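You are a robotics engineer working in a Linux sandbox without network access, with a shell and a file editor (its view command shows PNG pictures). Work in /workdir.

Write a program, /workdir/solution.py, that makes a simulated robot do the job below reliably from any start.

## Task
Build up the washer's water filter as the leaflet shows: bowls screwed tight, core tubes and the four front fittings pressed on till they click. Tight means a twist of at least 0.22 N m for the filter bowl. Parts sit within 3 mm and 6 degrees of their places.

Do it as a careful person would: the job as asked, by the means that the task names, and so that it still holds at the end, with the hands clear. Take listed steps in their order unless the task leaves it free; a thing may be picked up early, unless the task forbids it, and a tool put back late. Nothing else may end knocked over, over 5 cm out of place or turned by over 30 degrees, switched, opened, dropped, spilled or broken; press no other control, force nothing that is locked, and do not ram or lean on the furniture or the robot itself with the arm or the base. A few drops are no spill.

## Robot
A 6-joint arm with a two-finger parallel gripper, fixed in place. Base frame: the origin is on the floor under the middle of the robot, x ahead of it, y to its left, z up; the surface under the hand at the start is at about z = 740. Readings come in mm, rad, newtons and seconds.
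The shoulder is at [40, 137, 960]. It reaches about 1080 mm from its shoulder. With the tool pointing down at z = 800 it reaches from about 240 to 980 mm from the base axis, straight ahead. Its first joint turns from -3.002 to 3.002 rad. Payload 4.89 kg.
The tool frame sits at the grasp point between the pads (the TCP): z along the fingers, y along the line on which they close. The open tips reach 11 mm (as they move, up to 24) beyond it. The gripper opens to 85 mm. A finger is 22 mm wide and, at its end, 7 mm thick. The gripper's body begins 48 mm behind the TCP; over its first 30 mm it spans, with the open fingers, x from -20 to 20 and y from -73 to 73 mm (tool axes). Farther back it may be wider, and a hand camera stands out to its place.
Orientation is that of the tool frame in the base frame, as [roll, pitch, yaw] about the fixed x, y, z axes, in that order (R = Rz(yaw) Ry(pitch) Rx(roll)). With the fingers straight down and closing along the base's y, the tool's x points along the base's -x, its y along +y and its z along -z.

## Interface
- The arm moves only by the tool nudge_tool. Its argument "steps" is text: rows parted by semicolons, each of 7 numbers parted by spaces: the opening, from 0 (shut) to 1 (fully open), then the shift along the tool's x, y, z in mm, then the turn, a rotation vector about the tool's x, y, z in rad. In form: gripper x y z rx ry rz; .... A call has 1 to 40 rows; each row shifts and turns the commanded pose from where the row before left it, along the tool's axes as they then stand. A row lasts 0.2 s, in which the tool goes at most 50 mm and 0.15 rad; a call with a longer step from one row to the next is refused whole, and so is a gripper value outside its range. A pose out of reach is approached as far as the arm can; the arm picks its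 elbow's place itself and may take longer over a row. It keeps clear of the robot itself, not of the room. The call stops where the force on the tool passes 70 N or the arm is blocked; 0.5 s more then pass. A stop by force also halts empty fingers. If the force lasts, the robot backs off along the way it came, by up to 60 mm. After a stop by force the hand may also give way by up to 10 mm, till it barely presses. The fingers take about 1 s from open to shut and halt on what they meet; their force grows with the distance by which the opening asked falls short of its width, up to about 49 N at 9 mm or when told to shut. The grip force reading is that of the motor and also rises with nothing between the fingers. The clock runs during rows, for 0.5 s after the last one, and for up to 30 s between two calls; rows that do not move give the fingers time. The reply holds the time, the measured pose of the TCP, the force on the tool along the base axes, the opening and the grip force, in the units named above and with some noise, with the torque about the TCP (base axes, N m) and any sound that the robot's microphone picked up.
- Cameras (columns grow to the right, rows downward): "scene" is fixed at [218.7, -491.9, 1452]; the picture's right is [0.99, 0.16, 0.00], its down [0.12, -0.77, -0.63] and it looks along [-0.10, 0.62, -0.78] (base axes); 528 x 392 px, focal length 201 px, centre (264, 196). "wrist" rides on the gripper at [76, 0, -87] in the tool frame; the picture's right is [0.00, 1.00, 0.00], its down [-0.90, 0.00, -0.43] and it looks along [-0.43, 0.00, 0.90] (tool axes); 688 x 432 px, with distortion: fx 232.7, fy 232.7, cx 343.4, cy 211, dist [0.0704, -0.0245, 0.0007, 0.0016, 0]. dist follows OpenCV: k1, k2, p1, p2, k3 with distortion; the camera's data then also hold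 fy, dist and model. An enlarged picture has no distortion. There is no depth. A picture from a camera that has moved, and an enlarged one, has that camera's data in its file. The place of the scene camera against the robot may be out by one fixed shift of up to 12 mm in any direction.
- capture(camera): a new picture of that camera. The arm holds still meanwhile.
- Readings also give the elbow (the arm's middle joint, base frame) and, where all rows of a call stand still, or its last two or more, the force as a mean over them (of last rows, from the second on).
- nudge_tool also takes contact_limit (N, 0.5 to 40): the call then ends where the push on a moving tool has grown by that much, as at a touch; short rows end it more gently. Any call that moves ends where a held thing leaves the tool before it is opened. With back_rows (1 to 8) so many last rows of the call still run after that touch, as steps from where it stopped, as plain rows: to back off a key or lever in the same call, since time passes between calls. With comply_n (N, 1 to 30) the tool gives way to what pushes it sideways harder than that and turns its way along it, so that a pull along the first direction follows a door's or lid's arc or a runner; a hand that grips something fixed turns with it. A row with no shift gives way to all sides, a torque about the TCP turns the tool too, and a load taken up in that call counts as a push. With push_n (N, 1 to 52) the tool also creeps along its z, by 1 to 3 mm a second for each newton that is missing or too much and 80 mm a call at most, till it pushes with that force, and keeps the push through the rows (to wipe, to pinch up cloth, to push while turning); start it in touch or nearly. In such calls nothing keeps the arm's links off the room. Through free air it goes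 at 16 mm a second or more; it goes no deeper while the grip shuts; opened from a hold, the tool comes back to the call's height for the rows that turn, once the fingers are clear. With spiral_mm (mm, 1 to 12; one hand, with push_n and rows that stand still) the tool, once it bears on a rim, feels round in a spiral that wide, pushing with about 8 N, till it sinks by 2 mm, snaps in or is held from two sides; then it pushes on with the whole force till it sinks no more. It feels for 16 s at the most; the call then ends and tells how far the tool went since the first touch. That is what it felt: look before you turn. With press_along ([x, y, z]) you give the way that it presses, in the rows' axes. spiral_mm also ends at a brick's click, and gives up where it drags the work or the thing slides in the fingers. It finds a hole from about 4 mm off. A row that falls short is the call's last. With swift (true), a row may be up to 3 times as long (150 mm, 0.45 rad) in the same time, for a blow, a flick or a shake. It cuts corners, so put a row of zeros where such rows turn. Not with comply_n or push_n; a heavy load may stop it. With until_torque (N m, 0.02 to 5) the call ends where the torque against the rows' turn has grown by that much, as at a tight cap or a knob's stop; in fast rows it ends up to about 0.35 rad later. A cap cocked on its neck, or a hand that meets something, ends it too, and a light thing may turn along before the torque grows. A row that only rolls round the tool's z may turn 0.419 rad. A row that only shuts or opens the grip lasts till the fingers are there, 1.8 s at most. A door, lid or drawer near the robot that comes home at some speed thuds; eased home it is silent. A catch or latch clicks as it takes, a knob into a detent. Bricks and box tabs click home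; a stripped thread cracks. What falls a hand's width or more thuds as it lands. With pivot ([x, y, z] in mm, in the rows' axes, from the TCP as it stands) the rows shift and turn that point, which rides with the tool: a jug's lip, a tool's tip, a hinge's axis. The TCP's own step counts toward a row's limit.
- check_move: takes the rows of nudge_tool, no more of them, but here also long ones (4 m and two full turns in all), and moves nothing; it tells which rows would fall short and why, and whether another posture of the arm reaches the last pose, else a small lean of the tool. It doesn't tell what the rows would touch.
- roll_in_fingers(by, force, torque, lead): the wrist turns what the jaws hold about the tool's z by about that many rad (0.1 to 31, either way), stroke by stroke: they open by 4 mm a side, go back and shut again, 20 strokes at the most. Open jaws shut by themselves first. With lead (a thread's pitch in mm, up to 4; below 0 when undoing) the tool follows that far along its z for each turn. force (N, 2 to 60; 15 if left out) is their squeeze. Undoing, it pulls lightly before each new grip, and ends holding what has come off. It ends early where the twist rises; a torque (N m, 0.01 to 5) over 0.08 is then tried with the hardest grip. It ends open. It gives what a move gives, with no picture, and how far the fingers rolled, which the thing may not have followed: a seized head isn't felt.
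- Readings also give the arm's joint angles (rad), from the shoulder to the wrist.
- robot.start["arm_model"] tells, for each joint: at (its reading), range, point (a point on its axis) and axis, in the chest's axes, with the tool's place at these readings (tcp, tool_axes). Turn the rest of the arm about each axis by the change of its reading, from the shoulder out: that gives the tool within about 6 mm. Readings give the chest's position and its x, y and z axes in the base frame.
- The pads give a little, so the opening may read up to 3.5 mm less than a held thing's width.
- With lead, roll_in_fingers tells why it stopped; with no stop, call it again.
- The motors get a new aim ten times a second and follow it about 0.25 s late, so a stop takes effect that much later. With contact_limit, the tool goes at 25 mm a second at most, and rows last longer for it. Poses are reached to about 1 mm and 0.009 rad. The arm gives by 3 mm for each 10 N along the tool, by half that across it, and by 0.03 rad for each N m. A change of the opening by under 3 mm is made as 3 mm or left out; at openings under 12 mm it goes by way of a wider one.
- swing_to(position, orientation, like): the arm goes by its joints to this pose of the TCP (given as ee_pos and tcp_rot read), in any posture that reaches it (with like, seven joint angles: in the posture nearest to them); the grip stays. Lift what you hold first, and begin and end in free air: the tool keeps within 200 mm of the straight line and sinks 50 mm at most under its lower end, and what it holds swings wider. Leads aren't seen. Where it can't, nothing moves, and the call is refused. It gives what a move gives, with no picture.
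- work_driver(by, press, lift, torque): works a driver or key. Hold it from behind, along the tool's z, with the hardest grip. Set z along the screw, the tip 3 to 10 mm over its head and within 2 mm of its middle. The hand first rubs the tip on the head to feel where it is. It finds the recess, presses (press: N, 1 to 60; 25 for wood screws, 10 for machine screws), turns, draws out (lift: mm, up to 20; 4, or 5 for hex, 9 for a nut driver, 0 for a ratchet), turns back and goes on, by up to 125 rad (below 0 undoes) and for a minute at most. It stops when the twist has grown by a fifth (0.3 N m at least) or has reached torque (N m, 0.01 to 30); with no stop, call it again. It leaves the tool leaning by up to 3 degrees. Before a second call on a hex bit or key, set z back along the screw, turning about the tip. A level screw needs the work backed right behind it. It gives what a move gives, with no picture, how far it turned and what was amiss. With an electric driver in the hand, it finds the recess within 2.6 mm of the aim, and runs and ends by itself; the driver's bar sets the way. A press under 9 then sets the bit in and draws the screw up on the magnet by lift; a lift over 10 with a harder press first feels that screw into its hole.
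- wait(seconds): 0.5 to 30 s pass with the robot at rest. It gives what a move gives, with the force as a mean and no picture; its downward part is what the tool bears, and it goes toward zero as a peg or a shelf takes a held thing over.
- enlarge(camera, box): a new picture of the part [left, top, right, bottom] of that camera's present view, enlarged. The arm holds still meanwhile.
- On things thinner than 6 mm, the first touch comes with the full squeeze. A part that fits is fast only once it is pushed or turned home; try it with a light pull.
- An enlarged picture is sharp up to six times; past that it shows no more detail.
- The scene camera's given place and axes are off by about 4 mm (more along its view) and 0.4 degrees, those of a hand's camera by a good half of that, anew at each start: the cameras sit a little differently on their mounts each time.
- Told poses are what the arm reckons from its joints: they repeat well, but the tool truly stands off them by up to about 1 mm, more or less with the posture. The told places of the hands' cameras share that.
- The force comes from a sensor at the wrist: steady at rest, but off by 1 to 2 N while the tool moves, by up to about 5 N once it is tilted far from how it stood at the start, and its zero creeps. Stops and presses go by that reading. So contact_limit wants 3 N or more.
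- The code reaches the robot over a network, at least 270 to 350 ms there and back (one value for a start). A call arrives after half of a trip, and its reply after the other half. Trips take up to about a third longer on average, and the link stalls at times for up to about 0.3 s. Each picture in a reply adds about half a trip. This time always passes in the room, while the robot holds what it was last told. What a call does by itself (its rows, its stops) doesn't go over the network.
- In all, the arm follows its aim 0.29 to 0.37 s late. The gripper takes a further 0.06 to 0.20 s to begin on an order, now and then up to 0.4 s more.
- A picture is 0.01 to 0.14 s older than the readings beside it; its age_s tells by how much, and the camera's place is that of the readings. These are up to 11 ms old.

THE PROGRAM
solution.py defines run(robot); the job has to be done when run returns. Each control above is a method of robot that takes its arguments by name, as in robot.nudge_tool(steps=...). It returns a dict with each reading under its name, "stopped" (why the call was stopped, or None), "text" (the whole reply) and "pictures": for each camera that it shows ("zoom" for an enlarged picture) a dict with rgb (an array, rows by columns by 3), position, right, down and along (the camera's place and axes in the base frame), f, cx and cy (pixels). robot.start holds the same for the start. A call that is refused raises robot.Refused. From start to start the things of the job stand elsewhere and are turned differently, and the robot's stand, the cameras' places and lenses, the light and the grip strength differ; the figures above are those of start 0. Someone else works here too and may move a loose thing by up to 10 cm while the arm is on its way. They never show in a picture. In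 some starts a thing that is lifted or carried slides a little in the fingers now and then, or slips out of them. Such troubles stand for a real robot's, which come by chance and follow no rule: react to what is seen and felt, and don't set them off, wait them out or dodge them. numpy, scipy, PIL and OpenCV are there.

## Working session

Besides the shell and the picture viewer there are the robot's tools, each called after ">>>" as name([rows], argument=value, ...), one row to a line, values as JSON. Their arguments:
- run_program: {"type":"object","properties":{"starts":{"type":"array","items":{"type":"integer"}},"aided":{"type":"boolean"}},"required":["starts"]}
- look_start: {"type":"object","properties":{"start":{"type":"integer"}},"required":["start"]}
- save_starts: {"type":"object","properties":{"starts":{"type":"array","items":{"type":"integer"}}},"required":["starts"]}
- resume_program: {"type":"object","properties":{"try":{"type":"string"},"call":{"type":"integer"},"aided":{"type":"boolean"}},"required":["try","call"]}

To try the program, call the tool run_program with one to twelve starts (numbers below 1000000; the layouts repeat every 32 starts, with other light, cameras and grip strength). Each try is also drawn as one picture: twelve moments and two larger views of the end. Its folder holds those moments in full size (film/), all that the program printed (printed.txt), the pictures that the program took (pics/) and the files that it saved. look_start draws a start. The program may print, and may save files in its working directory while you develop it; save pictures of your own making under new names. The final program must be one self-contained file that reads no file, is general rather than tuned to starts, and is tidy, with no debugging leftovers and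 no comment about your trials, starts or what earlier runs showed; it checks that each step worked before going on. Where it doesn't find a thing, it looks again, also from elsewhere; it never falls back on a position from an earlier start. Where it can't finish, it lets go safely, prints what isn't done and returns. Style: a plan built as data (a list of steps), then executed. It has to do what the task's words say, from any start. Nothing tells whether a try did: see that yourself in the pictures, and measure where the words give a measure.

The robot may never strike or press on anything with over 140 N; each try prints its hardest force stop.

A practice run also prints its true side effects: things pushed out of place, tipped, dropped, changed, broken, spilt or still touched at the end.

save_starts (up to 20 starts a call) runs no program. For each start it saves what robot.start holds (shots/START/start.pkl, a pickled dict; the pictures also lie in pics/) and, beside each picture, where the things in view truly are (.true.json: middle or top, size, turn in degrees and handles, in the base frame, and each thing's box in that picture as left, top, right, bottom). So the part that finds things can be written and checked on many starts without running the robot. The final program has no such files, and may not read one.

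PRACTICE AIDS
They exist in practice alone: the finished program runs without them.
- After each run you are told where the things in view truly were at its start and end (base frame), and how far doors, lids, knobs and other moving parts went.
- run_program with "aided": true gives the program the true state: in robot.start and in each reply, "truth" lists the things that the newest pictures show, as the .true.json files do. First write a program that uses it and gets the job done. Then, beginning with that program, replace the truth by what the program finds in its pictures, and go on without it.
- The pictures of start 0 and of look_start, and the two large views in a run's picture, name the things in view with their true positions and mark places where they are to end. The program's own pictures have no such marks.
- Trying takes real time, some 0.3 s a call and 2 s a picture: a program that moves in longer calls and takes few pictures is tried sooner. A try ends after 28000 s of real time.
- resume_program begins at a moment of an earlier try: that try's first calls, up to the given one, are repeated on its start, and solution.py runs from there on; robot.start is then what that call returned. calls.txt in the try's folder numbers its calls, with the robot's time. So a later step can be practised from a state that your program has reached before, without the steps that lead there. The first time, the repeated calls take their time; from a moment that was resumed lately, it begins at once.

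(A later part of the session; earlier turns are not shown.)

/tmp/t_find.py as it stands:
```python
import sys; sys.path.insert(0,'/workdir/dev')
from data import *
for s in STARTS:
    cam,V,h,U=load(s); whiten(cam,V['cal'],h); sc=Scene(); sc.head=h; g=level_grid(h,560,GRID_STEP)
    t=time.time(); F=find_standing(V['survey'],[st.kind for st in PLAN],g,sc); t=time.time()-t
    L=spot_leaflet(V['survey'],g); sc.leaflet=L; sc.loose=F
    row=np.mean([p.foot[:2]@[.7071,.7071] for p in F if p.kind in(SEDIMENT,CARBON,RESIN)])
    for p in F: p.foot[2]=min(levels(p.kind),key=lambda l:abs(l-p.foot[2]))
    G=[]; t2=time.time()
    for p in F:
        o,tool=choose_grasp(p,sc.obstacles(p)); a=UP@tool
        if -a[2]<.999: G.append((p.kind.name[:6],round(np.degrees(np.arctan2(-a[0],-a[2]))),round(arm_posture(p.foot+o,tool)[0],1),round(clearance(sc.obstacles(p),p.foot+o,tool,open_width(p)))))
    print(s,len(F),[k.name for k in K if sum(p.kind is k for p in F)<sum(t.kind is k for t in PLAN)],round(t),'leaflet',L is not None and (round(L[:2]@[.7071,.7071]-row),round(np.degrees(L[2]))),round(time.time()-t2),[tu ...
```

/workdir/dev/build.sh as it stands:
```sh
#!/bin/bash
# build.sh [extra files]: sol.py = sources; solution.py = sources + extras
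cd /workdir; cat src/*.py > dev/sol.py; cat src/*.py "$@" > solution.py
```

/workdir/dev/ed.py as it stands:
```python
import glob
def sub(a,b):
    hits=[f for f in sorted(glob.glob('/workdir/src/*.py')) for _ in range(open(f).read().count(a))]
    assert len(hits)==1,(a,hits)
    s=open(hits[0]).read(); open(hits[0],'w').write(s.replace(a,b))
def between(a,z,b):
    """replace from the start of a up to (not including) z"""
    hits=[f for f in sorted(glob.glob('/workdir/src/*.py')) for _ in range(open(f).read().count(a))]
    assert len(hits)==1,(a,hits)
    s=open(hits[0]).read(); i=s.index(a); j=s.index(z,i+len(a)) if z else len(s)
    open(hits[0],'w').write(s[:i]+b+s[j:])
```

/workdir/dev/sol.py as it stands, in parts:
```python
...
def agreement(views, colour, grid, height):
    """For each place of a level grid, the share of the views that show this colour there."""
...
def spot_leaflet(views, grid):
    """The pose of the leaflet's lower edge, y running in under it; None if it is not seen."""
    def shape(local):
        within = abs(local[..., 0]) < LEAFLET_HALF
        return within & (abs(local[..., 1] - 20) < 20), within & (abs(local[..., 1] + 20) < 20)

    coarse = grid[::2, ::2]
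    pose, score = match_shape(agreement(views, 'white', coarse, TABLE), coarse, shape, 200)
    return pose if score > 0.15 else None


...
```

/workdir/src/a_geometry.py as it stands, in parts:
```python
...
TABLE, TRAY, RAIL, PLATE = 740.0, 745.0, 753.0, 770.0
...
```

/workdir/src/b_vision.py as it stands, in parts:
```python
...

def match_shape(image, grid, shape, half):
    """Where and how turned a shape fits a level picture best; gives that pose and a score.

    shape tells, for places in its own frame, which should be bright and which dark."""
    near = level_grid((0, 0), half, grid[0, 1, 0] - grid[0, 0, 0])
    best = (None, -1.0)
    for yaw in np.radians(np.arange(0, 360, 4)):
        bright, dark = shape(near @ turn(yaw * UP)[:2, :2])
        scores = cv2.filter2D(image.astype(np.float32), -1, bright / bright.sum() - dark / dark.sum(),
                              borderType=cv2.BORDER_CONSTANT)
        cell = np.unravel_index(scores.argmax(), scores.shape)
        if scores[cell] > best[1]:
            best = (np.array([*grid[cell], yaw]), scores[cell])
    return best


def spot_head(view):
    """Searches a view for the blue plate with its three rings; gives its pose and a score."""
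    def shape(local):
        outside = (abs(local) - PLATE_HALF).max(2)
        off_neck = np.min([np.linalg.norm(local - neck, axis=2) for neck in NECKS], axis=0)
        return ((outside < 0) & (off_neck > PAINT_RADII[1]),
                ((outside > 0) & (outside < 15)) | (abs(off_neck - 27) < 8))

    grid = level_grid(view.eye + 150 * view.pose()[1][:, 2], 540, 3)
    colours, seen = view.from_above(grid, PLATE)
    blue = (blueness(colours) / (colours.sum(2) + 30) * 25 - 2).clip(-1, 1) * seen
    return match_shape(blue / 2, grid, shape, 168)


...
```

```bash
cd /workdir/dev && python - <<'E'
from ed import *
sub("def match_shape(image, grid, shape, half):","def match_shape(image, grid, shape, half, yaws):")
sub("    for yaw in np.radians(np.arange(0, 360, 4)):\n        bright","    for yaw in yaws:\n        bright")
sub("match_shape(blue / 2, grid, shape, 168)","match_shape(blue / 2, grid, shape, 168, np.radians(np.arange(0, 360, 4)))")
sub("""    coarse = grid[::2, ::2]
    pose, score = match_shape(agreement(views, 'white', coarse, TABLE), coarse, shape, 200)
""","""    coarse = grid[::2, ::2]
    facing = np.arctan2(*grid.mean((0, 1))[::-1]) + np.radians(np.arange(-135, -45, 2))
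    pose, score = match_shape(agreement(views, 'white', coarse, TABLE), coarse, shape, 200, facing)
""")
E
cd ..; dev/build.sh dev/h_log.py; sed -i 's/        o,tool=choose_grasp(p,sc.obstacles(p)); a=UP@tool/        try: o,tool=choose_grasp(p,sc.obstacles(p)); a=UP@tool\n        except Trouble: G.append(("NO WAY",p.foot.round())); continue/' /tmp/t_find.py;  python /tmp/t_find.py
```

```text
0 18 ['filter bowl'] 13 leaflet (44, -46) 4 [(filter, 26, -0.1, 15)]
1 19 [] 11 leaflet (44, -45) 4 [(outlet, 17, 0.1, 15), (filter, 34, 0.1, 5), (filter, 26, 0.3, 15), (filter, 17, -0.0, 15)]
2 19 [] 12 leaflet (44, -46) 4 [(outlet, 17, -0.0, 15), (filter, 17, 0.0, 15), (filter, 34, 0.0, 10), (filter, 17, 0.0, 15)]
4 19 [] 12 leaflet (46, -46) 4 [(outlet, 17, -0.0, 15), (filter, 17, -0.0, 15), (filter, 43, -0.0, 4), (filter, 26, 0.1, 15)]
5 19 [] 13 leaflet (44, -45) 4 [(outlet, 17, 0.0, 15), (filter, 43, -0.8, 12), (filter, 17, 0.0, 15), (filter, 26, 0.4, 15)]
11 19 [] 13 leaflet (112, -50) 4 [(outlet, 17, -0.0, 15), (filter, 34, 0.1, 6), (filter, 17, 0.0, 15), (filter, 26, 0.4, 15)]
13 18 ['core tube'] 12 leaflet (43, -45) 4 [(outlet, 17, 0.0, 15), (NO WAY, [1106.  145.  745.]), (filter, 34, 0.3, 13), (filter, 17, 0.0, 15)]
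15 19 [] 13 leaflet (46, -45) 5 [(outlet, 17, 0.0, 15), (filter, 34, 0.1, 10), (filter, 17, 0.0, 15), (filter, 17, 0.1, 15)]
19 19 [] 13 leaflet (43, -46) 4 [(outlet, 17, 0.0, 15), (filter, 43, 0.1, 5), (filter, 17, -0.0, 15), (filter, 26, 0.2, 15)]
21 19 [] 12 leaflet (43, -45) 4 [(filter, 17, 0.1, 15), (filter, 17, 0.1, 15)]
24 19 [] 11 leaflet (42, -45) 4 [(filter, 26, 0.2, 15), (filter, 17, 0.1, 15)]
28 19 [] 12 leaflet (44, -45) 4 [(outlet, 17, 0.0, 15), (filter, 17, 0.0, 15), (NO WAY, [1107.  145.  745.]), (filter, 34, 0.3, 12), (NO WAY, [1015.  470.  740.])]
```

```bash
cd /workdir && wc -l src/* && cat src/a_geometry.py
```

```text
  259 src/a_geometry.py
  310 src/b_vision.py
  213 src/c_finding.py
  117 src/d_arm.py
  215 src/e_scene.py
  470 src/f_job.py
   31 src/g_plan.py
 1615 total
"""Builds up the washer's water filter, part by part, as its leaflet shows.

Lengths are in mm, angles in rad and forces in N; places are in the base frame.
"""
import re
from dataclasses import dataclass, field
from itertools import product

import cv2
import numpy as np
from scipy.ndimage import gaussian_filter, maximum_filter
from scipy.spatial.transform import Rotation

UP = np.array([0.0, 0.0, 1.0])
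TABLE, TRAY, RAIL, PLATE = 740.0, 745.0, 753.0, 770.0


# ------------------------------------------------------------------ the things

@dataclass(frozen=True)
class Kind:
    """A sort of part: a body of revolution, measured up from its foot."""
    name: str
    body: tuple             # stacked cylinders: (from, to, radius)
    marks: tuple            # further circles on its upper face: (height, radius)
    patch: tuple            # where its colour shows from above: (height, radius)
    colour: str
    grip: tuple             # the stretch that the pads cover: (from, to)
    width: float            # what lies between the pads there
    beside: float = 0.0     # how far off its axis it is taken
    play: float = 0.15      # how far off centre it may sit, in the fingers or on its place
    reversible: bool = False

    @property
    def height(self):
        return max(self.body[-1][1], *(height for height, _ in self.marks))

    @property
    def radius(self):
        return max(radius for _, _, radius in self.body)

    @property
    def coloured(self):
        """The cylinder of the body that bears the colour."""
        return next(cylinder for cylinder in self.body if self.patch[0] <= cylinder[1])


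def cartridge(name, colour):
    return Kind(name, ((0, 69.5, 17),), ((67.8, 8), (70, 9.8)), (69.5, 14), colour, (40, 70), 34,
                reversible=True)


def hose_tail(name, colour):
    return Kind(name, ((0, 17.5, 11.5), (19, 41, 6.7)), ((44.3, 5.6), (44.3, 3.9)), (5, 8),
                colour, (3.5, 17.5), 23)


RING = Kind('seal ring', ((1, 3, 28),), ((2, 21.8),), (3, 25.2), 'red', (-1, 4), 8.5,
            beside=24, play=1, reversible=True)
TUBE = Kind('core tube', ((0, 77, 7.5),), ((79, 5.5),), (77, 3), 'pale', (43, 77), 15)
SEDIMENT = cartridge('sediment cartridge', 'white')
CARBON = cartridge('carbon cartridge', 'black')
RESIN = cartridge('resin cartridge', 'orange')
CAP = Kind('cartridge cap', ((0, 12, 16.5),), ((13.7, 15.6),), (12, 10), 'green', (2, 12), 33)
BOWL = Kind('filter bowl', ((0, 19, 28), (19, 91.5, 25.5)), ((94.5, 24), (97, 21.9)), (9, 25),
            'blue', (68, 92), 50.6)
GAUGE = Kind('pressure gauge', ((0, 18, 9.5), (18, 30.5, 20.4)), ((32, 19.5), (32, 1.5)),
             (30.5, 14), 'pale', (16, 31), 41)
WHEEL = Kind('shut-off wheel', ((0, 17, 9.5), (17, 27, 18.2)), ((29, 6),), (27, 12), 'yellow',
             (14, 28), 37)
INLET = hose_tail('inlet hose tail', 'azure')
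OUTLET = hose_tail('outlet hose tail', 'red')

# The head, in its own frame: x runs from the white ring to the orange one.
PLATE_HALF, PLATE_EDGE = np.array([134.6, 67.1]), 768.3
NECKS = [(-85.0, 28.0), (0.0, 28.0), (85.0, 28.0)]
NECK_TOP, NECK_RADIUS = 786.0, 22.0
PAINT_RADII = (30.4, 35.0)
PINS = [(-100.0, -43.0), (-33.8, -43.0), (33.8, -43.0), (100.0, -43.0)]
PIN_TOP, NUT_TOP, NUT_FLAT = 785.0, 773.5, 9.5

# The leaflet leans back on a stand.
LEAFLET_HALF, LEAFLET_TOP, LEAFLET_SLOPE = 200.0, 1010.0, 0.7


def unit(vector):
    return vector / np.linalg.norm(vector, axis=-1, keepdims=True)


def turn(vector):
    return Rotation.from_rotvec(vector).as_matrix()


def swing(start, end):
    """The rotation vector of the shortest turn from one direction to another."""
    axis = np.cross(start, end) + (1e-9, 0, 0)
    return unit(axis) * np.arctan2(np.linalg.norm(axis), start @ end)


def heading(angle):
    return np.array([np.cos(angle), np.sin(angle), 0.0])


def circle(count):
    angles = np.arange(count) * 2 * np.pi / count
    return np.stack([np.cos(angles), np.sin(angles), 0 * angles], axis=1)


def on_pose(pose, points):
    """Base-frame places of points given along a level pose's x and y and in true heights."""
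    return np.asarray(points, float) @ turn(pose[2] * UP).T + [*pose[:2], 0]


def seen_from(pose, points):
    return (points - [*pose[:2], 0]) @ turn(pose[2] * UP)


@dataclass(eq=False)
class Part:
    kind: Kind
    foot: np.ndarray
    axes: np.ndarray = field(default_factory=lambda: np.eye(3))

    @property
    def cylinders(self):
        return [(self.foot, self.axes, *cylinder) for cylinder in self.kind.body]

    @property
    def lean(self):
        return np.arccos(np.clip(self.axes[2, 2], -1, 1))

    @property
    def middle(self):
        return self.foot + self.kind.height / 2 * self.axes[:, 2]

    @property
    def bottom(self):
        """The height of its lowest point."""
        return self.foot[2] + min(height * self.axes[2, 2] - radius * np.sin(self.lean)
                                  for *ends, radius in self.kind.body for height in ends)

    def surroundings(self, margin):
        rim = (self.kind.radius + margin) * circle(8)
        local = np.concatenate([rim - margin * UP, rim + self.kind.height * UP])
        return self.foot + local @ self.axes.T

    def covers(self, points):
        """Which of the points lie in it, or just off its ends."""
        local = (points - self.middle) @ self.axes
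        return ((np.linalg.norm(local[..., :2], axis=-1) < self.kind.radius + 4)
                & (abs(local[..., 2]) < self.kind.height / 2 + 15))

    def reversed(self):
        return Part(self.kind, 2 * self.middle - self.foot, self.axes * [1, -1, -1])

    def moved(self, place, axes):
        return Part(self.kind, place + axes @ self.foot, axes @ self.axes)

    def relative_to(self, place, axes):
        return self.moved(-place @ axes, axes.T)

    def overlaps(self, other):
        apart = np.linalg.norm(self.foot[:2] - other.foot[:2])
        return apart < 0.7 * (self.kind.radius + other.kind.radius)


def hidden_by_cylinders(eye, points, cylinders, slack=0.4):
    """Which of the points have one of the cylinders between them and the eye."""
    hidden = np.zeros(len(points), bool)
    for foot, axes, low, high, radius in cylinders:
        start, ray = (points - foot) @ axes, (eye - points) @ axes
        rise = np.where(abs(ray[:, 2]) < 1e-6, 1e-6, ray[:, 2])
        first, last = np.sort([(low + slack - start[:, 2]) / rise,
                               (high - slack - start[:, 2]) / rise], axis=0).clip(0, 1)
        nearest = -(start[:, :2] * ray[:, :2]).sum(1) / ((ray[:, :2] ** 2).sum(1) + 1e-9)
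        passing = start[:, :2] + nearest.clip(first, last)[:, None] * ray[:, :2]
        hidden |= (last > first) & (np.linalg.norm(passing, axis=1) < radius - slack)
    return hidden


# -------------------------------------------------------------------- the hand

SHOULDER = np.array([60.0, 0.0, 960.0])
ARM_LENGTH, ARM_OFFSET, WRIST_LINK, HAND_LENGTH = 805.0, 133.5, 100.0, 242.0
WRIST_RADIUS = 62.0
ROLL_LIMIT = 2.92
LEAST_TILT, MOST_TILT = -1.06, 0.76     # beyond these, hand or camera meet the table
FULL_OPENING = 85.0


def fingertip(opening):
    """How far the fingertips reach beyond the TCP."""
    return 0.94 * np.sqrt(57.15 ** 2 - (opening / 2 - 5) ** 2) - 29.5


def hand_boxes(opening):
    """Boxes (low corner, high corner; tool frame) round fingers, body and camera."""
    tip, gap = fingertip(opening), opening / 2
    finger = [((-11, gap, tip - 14), (11, gap + 8, tip)),
              ((-13, gap, tip - 38), (13, gap + 15, tip - 14)),
              ((-20, max(gap - 12, 0), -48), (20, gap + 33, tip - 38))]
    other = [((x0, -y1, z0), (x1, -y0, z1)) for (x0, y0, z0), (x1, y1, z1) in finger]
    body = [((-20, -73, -78), (20, 73, -48)), ((-45, -65, -260), (45, 65, -78)),
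            ((45, -60, -115), (100, 60, -68))]
    return np.array(finger + other + body, float)


def tool_axes(yaw, tilt=0.0):
    """Fingers down, the camera on the side opposite to yaw, the tips swung towards yaw."""
    return turn(yaw * UP) @ np.diag([-1.0, 1.0, -1.0]) @ turn([0, -tilt, 0])


def wrist_links(tcp, along):
    """For a hand that points along a direction: the first joint's angle and the wrist's bends."""
    wrist = tcp - HAND_LENGTH * along
    ahead = (wrist - SHOULDER)[:2]
    first = np.arctan2(ahead[1], ahead[0]) - np.arcsin(min(ARM_OFFSET / np.hypot(*ahead), 1))
    sideways = heading(first + np.pi / 2)
    bend = wrist - WRIST_LINK * unit(np.cross(along, sideways))
    return first, np.array([wrist, bend, bend - ARM_OFFSET * sideways])


def arm_posture(tcp, tool):
    """For a pose of the hand: the last joint's angle and the reach to spare."""
    wrist, bend, forearm = wrist_links(tcp, tool[:, 2])[1]
    link = (bend - wrist) @ tool
    return np.arctan2(-link[1], link[0]), ARM_LENGTH - np.linalg.norm(forearm - SHOULDER)


def rolled_axes(tcp, along, roll):
    """The axes of a hand that points along a direction with the last joint at this angle."""
    wrist, bend, _ = wrist_links(tcp, along)[1]
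    across = turn(roll * along) @ unit(bend - wrist)
    return np.stack([across, np.cross(along, across), along], axis=1)


def glide(start, end, step):
    """Poses on the straight way from one (place, axes) to another, the last joint unwinding."""
    ends = [np.array([*place, *axes[:, 2], arm_posture(place, axes)[0]])
            for place, axes in (start, end)]
    count = max(int(np.ceil(np.linalg.norm(end[0] - start[0]) / step)), 1)
    while True:
        poses = [(row[:3], rolled_axes(row[:3], unit(row[3:6]), row[6]))
                 for row in np.linspace(*ends, count + 1)]
        turns = Rotation.from_matrix([axes for _, axes in poses])
        largest = (turns[:-1].inv() * turns[1:]).magnitude().max()
        if largest < 0.14:
            return poses[1:-1] + [end]
        count = int(count * largest / 0.135) + 1


def within_reach(tcp, tool):
    roll, spare = arm_posture(tcp, tool)
    return spare > 0 and abs(roll) < ROLL_LIMIT and np.hypot(*tcp[:2]) > 330


def bearing(place):
    """The yaw at which the last joint stands in the middle of its range over this place."""
    return wrist_links(np.array([*place[:2], TABLE]), -UP)[0]
```

```bash
cd /workdir && cat src/b_vision.py
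```

```text
# ---------------------------------------------------------------------- seeing

WHITE = 220.0


class Camera:
    """The wrist camera: its place on the hand, as told and as corrected, and its white."""

    def __init__(self, start):
        picture = start['pictures']['wrist']
        self.f, self.centre = picture['f'], np.array([picture['cx'], picture['cy']])
        self.size = np.array(picture['rgb'].shape[1::-1])
        self.offset = (np.array(picture['position']) - start['ee_pos']) @ self.told(picture)
        self.mount = measured_axes(start).T @ self.told(picture)
        self.correction = np.zeros(6)
        self.gain = np.ones(3, np.float32)

    @staticmethod
    def told(picture):
        return np.array([picture['right'], picture['down'], picture['along']]).T

    def box(self, tcp, tool, points):
        """The part of the camera's view that holds these points."""
        local = (points - tcp) @ tool @ self.mount - self.offset
        pixels = self.centre + self.f * local[:, :2] / local[:, 2:].clip(20)
        low, high = pixels.min(0).clip(0, self.size), pixels.max(0).clip(0, self.size)
        size = self.size * np.clip(((high - low) / self.size).max(), 0.2, 1)
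        corner = ((low + high - size) / 2).clip(0, self.size - size)
        return [int(round(edge)) for edge in (*corner, *(corner + size))]


def measured_axes(reading):
    return Rotation.from_euler('xyz', reading['tcp_rot']).as_matrix()


class View:
    """An enlarged wrist picture with the pose and the opening of the hand that took it."""

    def __init__(self, camera, picture, reading):
        self.camera = camera
        self.image = cv2.GaussianBlur(picture['rgb'].astype(np.float32), (0, 0), 1.0)
        self.size = np.array(self.image.shape[1::-1])
        self.f, self.centre = picture['f'], np.array([picture['cx'], picture['cy']]) - 0.5
        self.told = camera.told(picture)
        self.tcp, self.tool = np.array(reading['ee_pos']), self.told @ camera.mount.T
        self.opening = reading['opening']

    def pose(self, correction=None):
        correction = self.camera.correction if correction is None else correction
        return (self.tcp + self.told @ (self.camera.offset + correction[:3]),
                self.told @ turn(correction[3:]))

    @property
    def eye(self):
        return self.pose()[0]

    def project(self, points, correction=None):
        eye, axes = self.pose(correction)
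        local = (points - eye) @ axes
        return self.centre + self.f * local[..., :2] / local[..., 2:].clip(1)

    def scale(self, points):
        """Pixels per mm at these points."""
        eye, axes = self.pose()
        return self.f / ((points - eye) @ axes[:, 2]).clip(1)

    def sample(self, pixels):
        grid = pixels.reshape(len(pixels), -1, 2).astype(np.float32)
        colours = cv2.remap(self.image, grid, None, cv2.INTER_LINEAR,
                            borderMode=cv2.BORDER_REPLICATE)
        return colours.reshape(*pixels.shape[:-1], 3) * self.camera.gain

    def sees(self, points, cylinders=()):
        """Which of the points lie in the picture with neither hand nor cylinder before them."""
        pixels = self.project(points)
        seen = ((pixels > 2) & (pixels < self.size - 3)).all(1)
        start, ray = (self.eye - self.tcp) @ self.tool, (points[seen] - self.eye) @ self.tool
        ray[abs(ray) < 1e-6] = 1e-6
        hidden = hidden_by_cylinders(self.eye, points[seen], cylinders)
        for low, high in hand_boxes(self.opening)[:7]:
            first, last = (low - start) / ray, (high - start) / ray
            hidden |= np.minimum(first, last).max(1) < np.maximum(first, last).min(1).clip(None, 1)
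        seen[seen] = ~hidden
        return seen

    def from_above(self, grid, height):
        """The picture laid onto a level grid of places, and where it shows that grid."""
        points = np.dstack([grid, np.full(grid.shape[:2], height)])
        coarse = points[::4, ::4]
        seen = self.sees(coarse.reshape(-1, 3)).reshape(coarse.shape[:2])
        seen = seen.repeat(4, 0).repeat(4, 1)[:len(points), :points.shape[1]]
        return self.sample(self.project(points)), seen


def level_grid(centre, half, step):
    offsets = np.arange(-half, half + step / 2, step)
    return np.dstack(np.meshgrid(centre[0] + offsets, centre[1] + offsets))


def blueness(colours):
    return colours[..., 2] - colours[..., 0]


def match_edges(view, points, tangents, window, signed):
    """Looks up to window mm across each model edge for the picture's edge.

    Gives the pixels found, the normals there, how far off each lay in mm, and a weight.
    A signed edge has blue on its left, seen from above."""
    pixels, scale = view.project(points), view.scale(points)
    along = unit(view.project(points + 0.1 * tangents) - pixels + 1e-9)
    normals = np.stack([along[:, 1], -along[:, 0]], axis=1)
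    reach = max(window * np.median(scale), 1.5)
    steps = np.arange(-np.ceil(2 * reach) - 3, np.ceil(2 * reach) + 4) / 2
    profile = view.sample(pixels[:, None] + steps[None, :, None] * normals[:, None])
    change, steps = profile[:, 4:] - profile[:, :-4], steps[2:-2]
    strength = blueness(change) if signed else np.linalg.norm(change, axis=2)
    before, middle, after = strength[:, :-2], strength[:, 1:-1], strength[:, 2:]
    merit = middle * (middle >= before) * (middle > after) / (1 + (steps[1:-1] / reach) ** 2)
    best = np.arange(len(points)), merit.argmax(1)
    bend = np.minimum(before[best] - 2 * middle[best] + after[best], -1e-6)
    shift = steps[1:-1][best[1]] + (0.25 * (before[best] - after[best]) / bend).clip(-0.5, 0.5)
    weight = merit[best].clip(0) ** 2 / (merit[best] ** 2 + 6.0 ** 2)
    return pixels + shift[:, None] * normals, normals, shift / scale, weight


def align(views, model, guess, spread, windows):
    """Fits a model's parameters so that its edges lie on the pictures' edges.

    spread says how far each parameter may be off. Gives the parameters and, for each
    view, the share of the visible edges that the picture bears out."""
    guess, spread = np.array(guess, float), np.array(spread, float)
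    values = guess.copy()
    for window in windows:
        matches = []
        for view in views:
            local, tangents = model.edges(values, view)
            if len(local) >= 8:
                points = model.place(values, local)
                tangents = model.place(values, local + tangents) - points
                found, normals, _, weight = match_edges(view, points, tangents, window,
                                                        model.signed)
                matches.append((view, local, found, normals / view.scale(points)[:, None], weight))
        if not matches:
            break

        def misfit(trial):
            return np.concatenate([((model.project(trial, view, local) - found) * normals).sum(1)
                                   for view, local, found, normals, _ in matches])

        weights = np.concatenate([match[-1] for match in matches])
        errors = misfit(values)
        slopes = np.stack([(misfit(values + 1e-3 * step) - errors) / 1e-3
                           for step in np.diag(spread)], axis=1)
        move = np.zeros(len(values))
        for tolerance in np.array([1, 0.5, 0.3, 0.2, 0.2]) * window:
            trust = weights / (1 + ((errors + slopes @ move) / tolerance) ** 2) / window ** 2
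            move = -np.linalg.solve(slopes.T @ (trust[:, None] * slopes) + np.eye(len(move)),
                                    slopes.T @ (trust * errors) + (values - guess) / spread)
        values = values + move * spread
        model.adopt(values)
    return values, np.array([support(view, model, values) for view in views])


def support(view, model, values):
    """The share of a model's visible edges that the picture shows; nan if few are in view."""
    local, tangents = model.edges(values, view)
    if len(local) < 20:
        return np.nan
    points = model.place(values, local)
    tangents = model.place(values, local + tangents) - points
    _, _, off, weight = match_edges(view, points, tangents, 1.5, model.signed)
    return np.mean(weight / (1 + (off / np.maximum(0.6, 1 / view.scale(points))) ** 4))


class Model:
    """Edges in a frame of their own, which the parameters place in the room."""
    signed = False

    def __init__(self, others=()):
        self.others = list(others)

    def project(self, values, view, local):
        return view.project(self.place(values, local))

    def adopt(self, values):
        pass


class HeadModel(Model):
    """The head's painted rings and the far edges of plate and nuts; parameters x, y, yaw."""
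    signed = True

    def place(self, values, local):
        return on_pose(values, local)

    def edges(self, values, view):
        spokes = circle(72)
        lines = [((x, y, PLATE) + radius * spokes, way * np.cross(UP, spokes))
                 for x, y in NECKS for radius, way in zip(PAINT_RADII, (1, -1))]
        eye = seen_from(values, view.eye)
        for outward in circle(4):
            along = np.cross(UP, outward)
            distance, length = abs(outward[:2]) @ PLATE_HALF, abs(along[:2]) @ PLATE_HALF
            if eye @ outward < distance - 10:
                steps = np.arange(5 - length, length - 4, 5)[:, None]
                lines.append((distance * outward + PLATE_EDGE * UP + steps * along,
                              np.tile(along, (len(steps), 1))))
        for pin in PINS:
            for outward in circle(6):
                side, along = (*pin, NUT_TOP) + NUT_FLAT * outward, np.cross(outward, UP)
                if (eye - side) @ outward < 0:
                    steps = np.arange(-3, 4, 2)[:, None]
                    lines.append((side + steps * along, np.tile(along, (len(steps), 1))))
        local, tangents = (np.concatenate(column) for column in zip(*lines))
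        hiding = [(*cylinder[:4], cylinder[4] + 2)
                  for cylinder in head_cylinders(values) + self.others]
        seen = view.sees(on_pose(values, local), hiding)
        return local[seen], tangents[seen]


class MountModel(HeadModel):
    """The head's pose, followed by the six corrections of the camera's mount."""

    def __init__(self, camera):
        super().__init__()
        self.camera = camera

    def project(self, values, view, local):
        return view.project(self.place(values, local), values[3:])

    def adopt(self, values):
        self.camera.correction = values[3:]


def head_cylinders(pose):
    necks = [(on_pose(pose, (x, y, 0)), np.eye(3), PLATE, NECK_TOP, NECK_RADIUS) for x, y in NECKS]
    return necks + [(on_pose(pose, (x, y, 0)), np.eye(3), PLATE, PIN_TOP, 6) for x, y in PINS]


def match_shape(image, grid, shape, half, yaws):
    """Where and how turned a shape fits a level picture best; gives that pose and a score.

    shape tells, for places in its own frame, which should be bright and which dark."""
    near = level_grid((0, 0), half, grid[0, 1, 0] - grid[0, 0, 0])
    best = (None, -1.0)
    for yaw in yaws:
        bright, dark = shape(near @ turn(yaw * UP)[:2, :2])
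        scores = cv2.filter2D(image.astype(np.float32), -1, bright / bright.sum() - dark / dark.sum(),
                              borderType=cv2.BORDER_CONSTANT)
        cell = np.unravel_index(scores.argmax(), scores.shape)
        if scores[cell] > best[1]:
            best = (np.array([*grid[cell], yaw]), scores[cell])
    return best


def spot_head(view):
    """Searches a view for the blue plate with its three rings; gives its pose and a score."""
    def shape(local):
        outside = (abs(local) - PLATE_HALF).max(2)
        off_neck = np.min([np.linalg.norm(local - neck, axis=2) for neck in NECKS], axis=0)
        return ((outside < 0) & (off_neck > PAINT_RADII[1]),
                ((outside > 0) & (outside < 15)) | (abs(off_neck - 27) < 8))

    grid = level_grid(view.eye + 150 * view.pose()[1][:, 2], 540, 3)
    colours, seen = view.from_above(grid, PLATE)
    blue = (blueness(colours) / (colours.sum(2) + 30) * 25 - 2).clip(-1, 1) * seen
    return match_shape(blue / 2, grid, shape, 168, np.radians(np.arange(0, 360, 4)))


class PartModel(Model):
    """A part's rims and outline; parameters: its shift along and lean about a frame's axes."""

    def __init__(self, part, others=(), frame=np.eye(3), pivot=0.0):
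        super().__init__(others)
        self.part, self.frame, self.pivot = part, frame, pivot

    def placed(self, values):
        axes = turn(self.frame[:, :2] @ values[3:5]) @ self.part.axes
        sway = self.pivot * (self.part.axes[:, 2] - axes[:, 2])
        return Part(self.part.kind, self.part.foot + self.frame @ values[:3] + sway, axes)

    def place(self, values, local):
        part = self.placed(values)
        return part.foot + local @ part.axes.T

    def edges(self, values, view):
        part = self.placed(values)
        eye = (view.eye - part.foot) @ part.axes
        lines = []
        for low, high, radius in part.kind.body:
            lines += [rim_line(low, radius), rim_line(high, radius)]
            heights = np.arange(low + 1.5, high - 1, 2.5)[:, None]
            apart = np.arccos(min(radius / np.hypot(*eye[:2]), 1))
            if np.hypot(*eye[:2]) > 0.15 * eye[2] + radius:
                lines += [(radius * heading(angle) + heights * UP, 0 * heights + UP)
                          for angle in np.arctan2(eye[1], eye[0]) + np.array([apart, -apart])]
        local, tangents = (np.concatenate(column) for column in zip(*lines))
        facing = ~hidden_by_cylinders(view.eye, self.place(values, local), part.cylinders)
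        lines = [(local[facing], tangents[facing])]
        lines += [rim_line(*mark) for mark in part.kind.marks if eye[2] > part.kind.height]
        local, tangents = (np.concatenate(column) for column in zip(*lines))
        seen = view.sees(self.place(values, local), self.others)
        return local[seen], tangents[seen]


def rim_line(height, radius):
    spokes = circle(int(2.5 * radius) + 8)
    return height * UP + radius * spokes, np.cross(UP, spokes)
```

```bash
cd /workdir && cat src/c_finding.py
```

```text
# --------------------------------------------------------------- finding parts

HUES = {'red': (3, 12, 0.3, 0.5), 'orange': (36, 9, 0.28, 0.44), 'yellow': (57, 8, 0.25, 0.4),
        'green': (140, 25, 0.06, 0.15), 'blue': (215, 20, 0.15, 0.35),
        'azure': (205, 10, 0.38, 0.58), 'wood': (36, 14, 0.06, 0.12)}
WHITES = {'pale': (0.4, 0.6), 'white': (0.68, 0.88)}
GRID_STEP = 2.5
LEAST_MERIT = 0.08
RIGID = (1e-4, 1e-4)
CLOSE_WINDOWS = (4, 3, 2, 1.5, 1, 0.7)


def ramp(values, none, full):
    return ((values - none) / (full - none)).clip(0, 1)


def likeness(colours, name):
    """How well white-balanced pixels answer to a colour's name, from 0 to 1."""
    colours = (colours / WHITE).astype(np.float32)
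    hue, saturation, value = cv2.split(cv2.cvtColor(colours, cv2.COLOR_RGB2HSV))
    if name in WHITES:
        return (ramp(-blueness(colours) / (value + 0.01), 0.09, 0.02) * ramp(saturation, 0.2, 0.12)
                * ramp(value, *WHITES[name]))
    if name == 'black':
        return ramp(value, 0.85, 0.65) * ramp(saturation, 0.35, 0.2)
    middle, width, pale, full = HUES[name]
    off = abs((hue - middle + 180) % 360 - 180)
    return ramp(off, width + 5, width) * ramp(saturation, pale, full)


def colour_match(views, part, others=()):
    """How much of what the views show of a part's coloured face has its colour."""
    height, radius = part.kind.patch
    points = part.foot + (height * UP + radius * circle(24)) @ part.axes.T
    pixels = np.concatenate([view.sample(view.project(points))[view.sees(points, others)]
                             for view in views])
    return likeness(pixels[None], part.kind.colour).mean() if len(pixels) else 0.0


def levels(kind):
    """The heights at which a loose part may stand."""
    return (TABLE, TRAY, PLATE) + ((RAIL,) if kind is RING else ())


def agreement(views, colour, grid, height):
    """For each place of a level grid, the share of the views that show this colour there."""
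    total, count = 0, 0.5
    for view in views:
        colours, seen = view.from_above(grid, height)
        total, count = total + likeness(colours, colour) * seen, count + seen
    return total / count * (count > 2)


def peaks(scores, least):
    return map(tuple, np.argwhere((scores == maximum_filter(scores, 11)) & (scores > least)))


def coloured_spots(views, kind, grid, scene):
    """Standing parts, with scores, wherever the views agree on a face like this kind's."""
    height, radius = kind.patch
    distance = np.linalg.norm(level_grid((0, 0), 40, GRID_STEP), axis=2)
    inside, outside = abs(distance - radius) < 2.5, abs(distance - kind.coloured[2] - 6) < 3
    template = inside / inside.sum() - outside / outside.sum()
    spots, known = [], scene.parts()
    for level in levels(kind):
        scores = cv2.filter2D(agreement(views, kind.colour, grid, level + height), -1, template)
        for peak in peaks(scores, 0.15):
            part = Part(kind, np.array([*grid[peak], level]))
            if scene.over_plate(part.foot) == (level == PLATE) and not any(map(part.overlaps, known)):
                spots.append((part, scores[peak]))
    return sorted(spots, key=lambda spot: -spot[1])


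def coloured_lumps(views, kind, grid, scene):
    """The middles of the lumps of this kind's colour that nothing known explains, best first."""
    low, high, radius = kind.coloured
    size = max(radius, 0.8 * np.hypot((high - low) / 2, radius))
    heights = np.arange(TABLE + 3, PLATE + 60, 6)
    shares = np.array([agreement(views, kind.colour, grid, height) for height in heights]) ** 4
    level, *cells = np.nonzero(shares > 0.01)
    points = np.column_stack([grid[tuple(cells)], heights[level]])
    weights = shares[shares > 0.01] * ~scene.explains(points, kind.colour)
    flat = np.zeros(grid.shape[:2])
    np.maximum.at(flat, tuple(cells), weights)
    blur = 0.75 * size / GRID_STEP
    scores = gaussian_filter(flat, blur) - gaussian_filter(flat, 2 * blur)
    lumps = [weights * (np.linalg.norm(points[:, :2] - grid[peak], axis=1) < 1.4 * size)
             for peak in sorted(peaks(scores, 0.005), key=lambda peak: -scores[peak])]
    return [lump @ points / lump.sum() for lump in lumps if lump.any()]


def fit_part(views, part, others, spread, windows, **frame):
    """Refines a part's pose; gives the part and how well the views bear it out."""
    model = PartModel(part, others, **frame)
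    values, shares = align(views, model, np.zeros(5), spread, windows)
    shares = shares[~np.isnan(shares)]
    return model.placed(values), (shares.mean() if len(shares) else np.nan)


def nearest_views(views, part, hiding):
    """Up to five of the views that show the part's place, the nearest first."""
    ends = np.array([part.foot + UP, part.middle, 2 * part.middle - part.foot])
    return sorted((view for view in views if view.sees(ends, hiding).any()),
                  key=lambda view: np.linalg.norm(view.eye - part.foot))[:5]


def find_standing(views, wanted, grid, scene):
    """The likeliest standing parts in the views, as many of each kind as are wanted."""
    hiding, candidates = scene.cylinders(), []
    for kind in dict.fromkeys(wanted):
        for spot, contrast in coloured_spots(views, kind, grid, scene)[:16 + 4 * wanted.count(kind)]:
            near = nearest_views(views, spot, hiding)
            if len(near) >= 2:
                part, share = fit_part(near, spot, hiding, (5, 5, 2, *RIGID), (5, 3, 2, 1.5, 1))
                merit = share ** 2 * np.sqrt(contrast * colour_match(near, part, hiding))
                candidates.append((merit * len(near) / (len(near) + 1), part))
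    found = []
    for merit, part in sorted((pair for pair in candidates if pair[0] > LEAST_MERIT),
                              key=lambda pair: -pair[0]):
        missing = wanted.count(part.kind) - sum(other.kind is part.kind for other in found)
        if missing and not any(map(part.overlaps, found)):
            found.append(part)
    return found


def fit_freely(views, guesses, hiding, spread, windows):
    """Refines guesses of a part's pose, lean and all; gives (merit, part), the best first."""
    fits = []
    for guess in guesses:
        part, share = fit_part(views, guess, hiding, spread, windows, frame=guess.axes,
                               pivot=np.mean(guess.kind.coloured[:2]))
        fits.append((np.nan_to_num(share) ** 2 * np.sqrt(colour_match(views, part, hiding)), part))
    return sorted(fits, key=lambda fit: -fit[0])


def find_strays(views, kind, grid, scene, count):
    """Looks at so many places for a part however it rests; gives (merit, part), the best first."""
    ways = [turn(swing(UP, rise * UP + np.sqrt(1 - rise ** 2) * heading(2.4 * index)))
            for index, rise in enumerate(np.linspace(1, -1, 60))]
    rise = np.mean(kind.coloured[:2])
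    groups = [[Part(kind, middle - 5 * UP - rise * axes[:, 2], axes) for axes in ways]
              for middle in coloured_lumps(views, kind, grid, scene)[:count]]
    groups += [[spot] for spot, _ in coloured_spots(views, kind, grid, scene)[:2 * count]]
    found, cylinders = [], scene.cylinders()
    for guesses in groups:
        hiding = [cylinder for cylinder in cylinders
                  if np.linalg.norm(cylinder[0] - guesses[0].foot) < 150]
        near = nearest_views(views, guesses[0], hiding)
        if len(near) >= 2:
            rough = fit_freely(near[:4], guesses, hiding, (5, 5, 5, 0.2, 0.2), (10, 7, 5, 3))
            guesses = [part.moved(slide * part.axes[:, 2], np.eye(3))
                       for _, part in rough[:8] for slide in (-10, 0, 10)]
            found += fit_freely(near, guesses, hiding, (3, 3, 3, 0.1, 0.1), (5, *CLOSE_WINDOWS))[:1]
    found = [(merit, part) for merit, part in found if part.bottom > TABLE - 4
             and not any(other.covers(part.middle) for other in scene.parts()
                         if other.kind.colour == kind.colour and kind is not RING)]
    return sorted(found, key=lambda pair: -pair[0])


def hollowness(views, part):
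    """How much darker than its rim the middle of a part's foot looks, summed over the views."""
    total = 0.0
    for view in views:
        middle, rim = (view.sample(view.project(
            part.foot + share * part.kind.radius * circle(16) @ part.axes.T)).mean()
            for share in (0.25, 0.85))
        facing = unit(part.foot - view.eye) @ part.axes[:, 2]
        total += max(facing - 0.15, 0) * (0.85 - middle / rim)
    return total


def right_way_round(views, part):
    """Settles which end of a plain cylinder is its foot: the one with the hole."""
    ways = [part, part.reversed()]
    if part.kind.reversible:
        return min(ways, key=lambda way: way.lean)
    return max(ways, key=lambda way: hollowness(views, way)) if len(part.kind.body) == 1 else part


def spot_leaflet(views, grid):
    """The pose of the leaflet's lower edge, y running in under it; None if it is not seen."""
    def shape(local):
        within = abs(local[..., 0]) < LEAFLET_HALF
        return within & (abs(local[..., 1] - 20) < 20), within & (abs(local[..., 1] + 20) < 20)

    coarse = grid[::2, ::2]
    facing = np.arctan2(*grid.mean((0, 1))[::-1]) + np.radians(np.arange(-135, -45, 2))
    pose, score = match_shape(agreement(views, 'white', coarse, TABLE), coarse, shape, 200, facing)
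    return pose if score > 0.15 else None


def bare_places(views, grid):
    """Places on the table with nothing but plain wood for a hand's width around."""
    busy, count = False, 0
    for view in views:
        colours, seen = view.from_above(grid, TABLE)
        steps = cv2.morphologyEx(colours, cv2.MORPH_GRADIENT, np.ones((3, 3))).max(2)
        inner = cv2.erode(seen.astype(np.uint8), np.ones((15, 15))) > 0
        busy = busy | inner & ((steps > 40) | (likeness(colours, 'wood') < 0.2))
        count = count + inner
    room = cv2.distanceTransform((~busy & (count > 0)).astype(np.uint8), cv2.DIST_L2, 3)
    return grid[room * GRID_STEP > 55]


def rail_under(view, ring):
    """Points on the rail that a ring lies on: it runs the way of the edges inside the ring."""
    grid = level_grid(ring.foot, 18, 0.5)
    down_y, along_x = np.gradient(view.from_above(grid, ring.foot[2])[0].mean(2))
    inside = np.linalg.norm(grid - ring.foot[:2], axis=2) < 16
    across = np.angle(((along_x + 1j * down_y)[inside] ** 2).sum()) / 2
    return ring.foot + np.mgrid[-3:4:6, -36:37:4, :1].reshape(3, -1).T @ turn(across * UP).T
```

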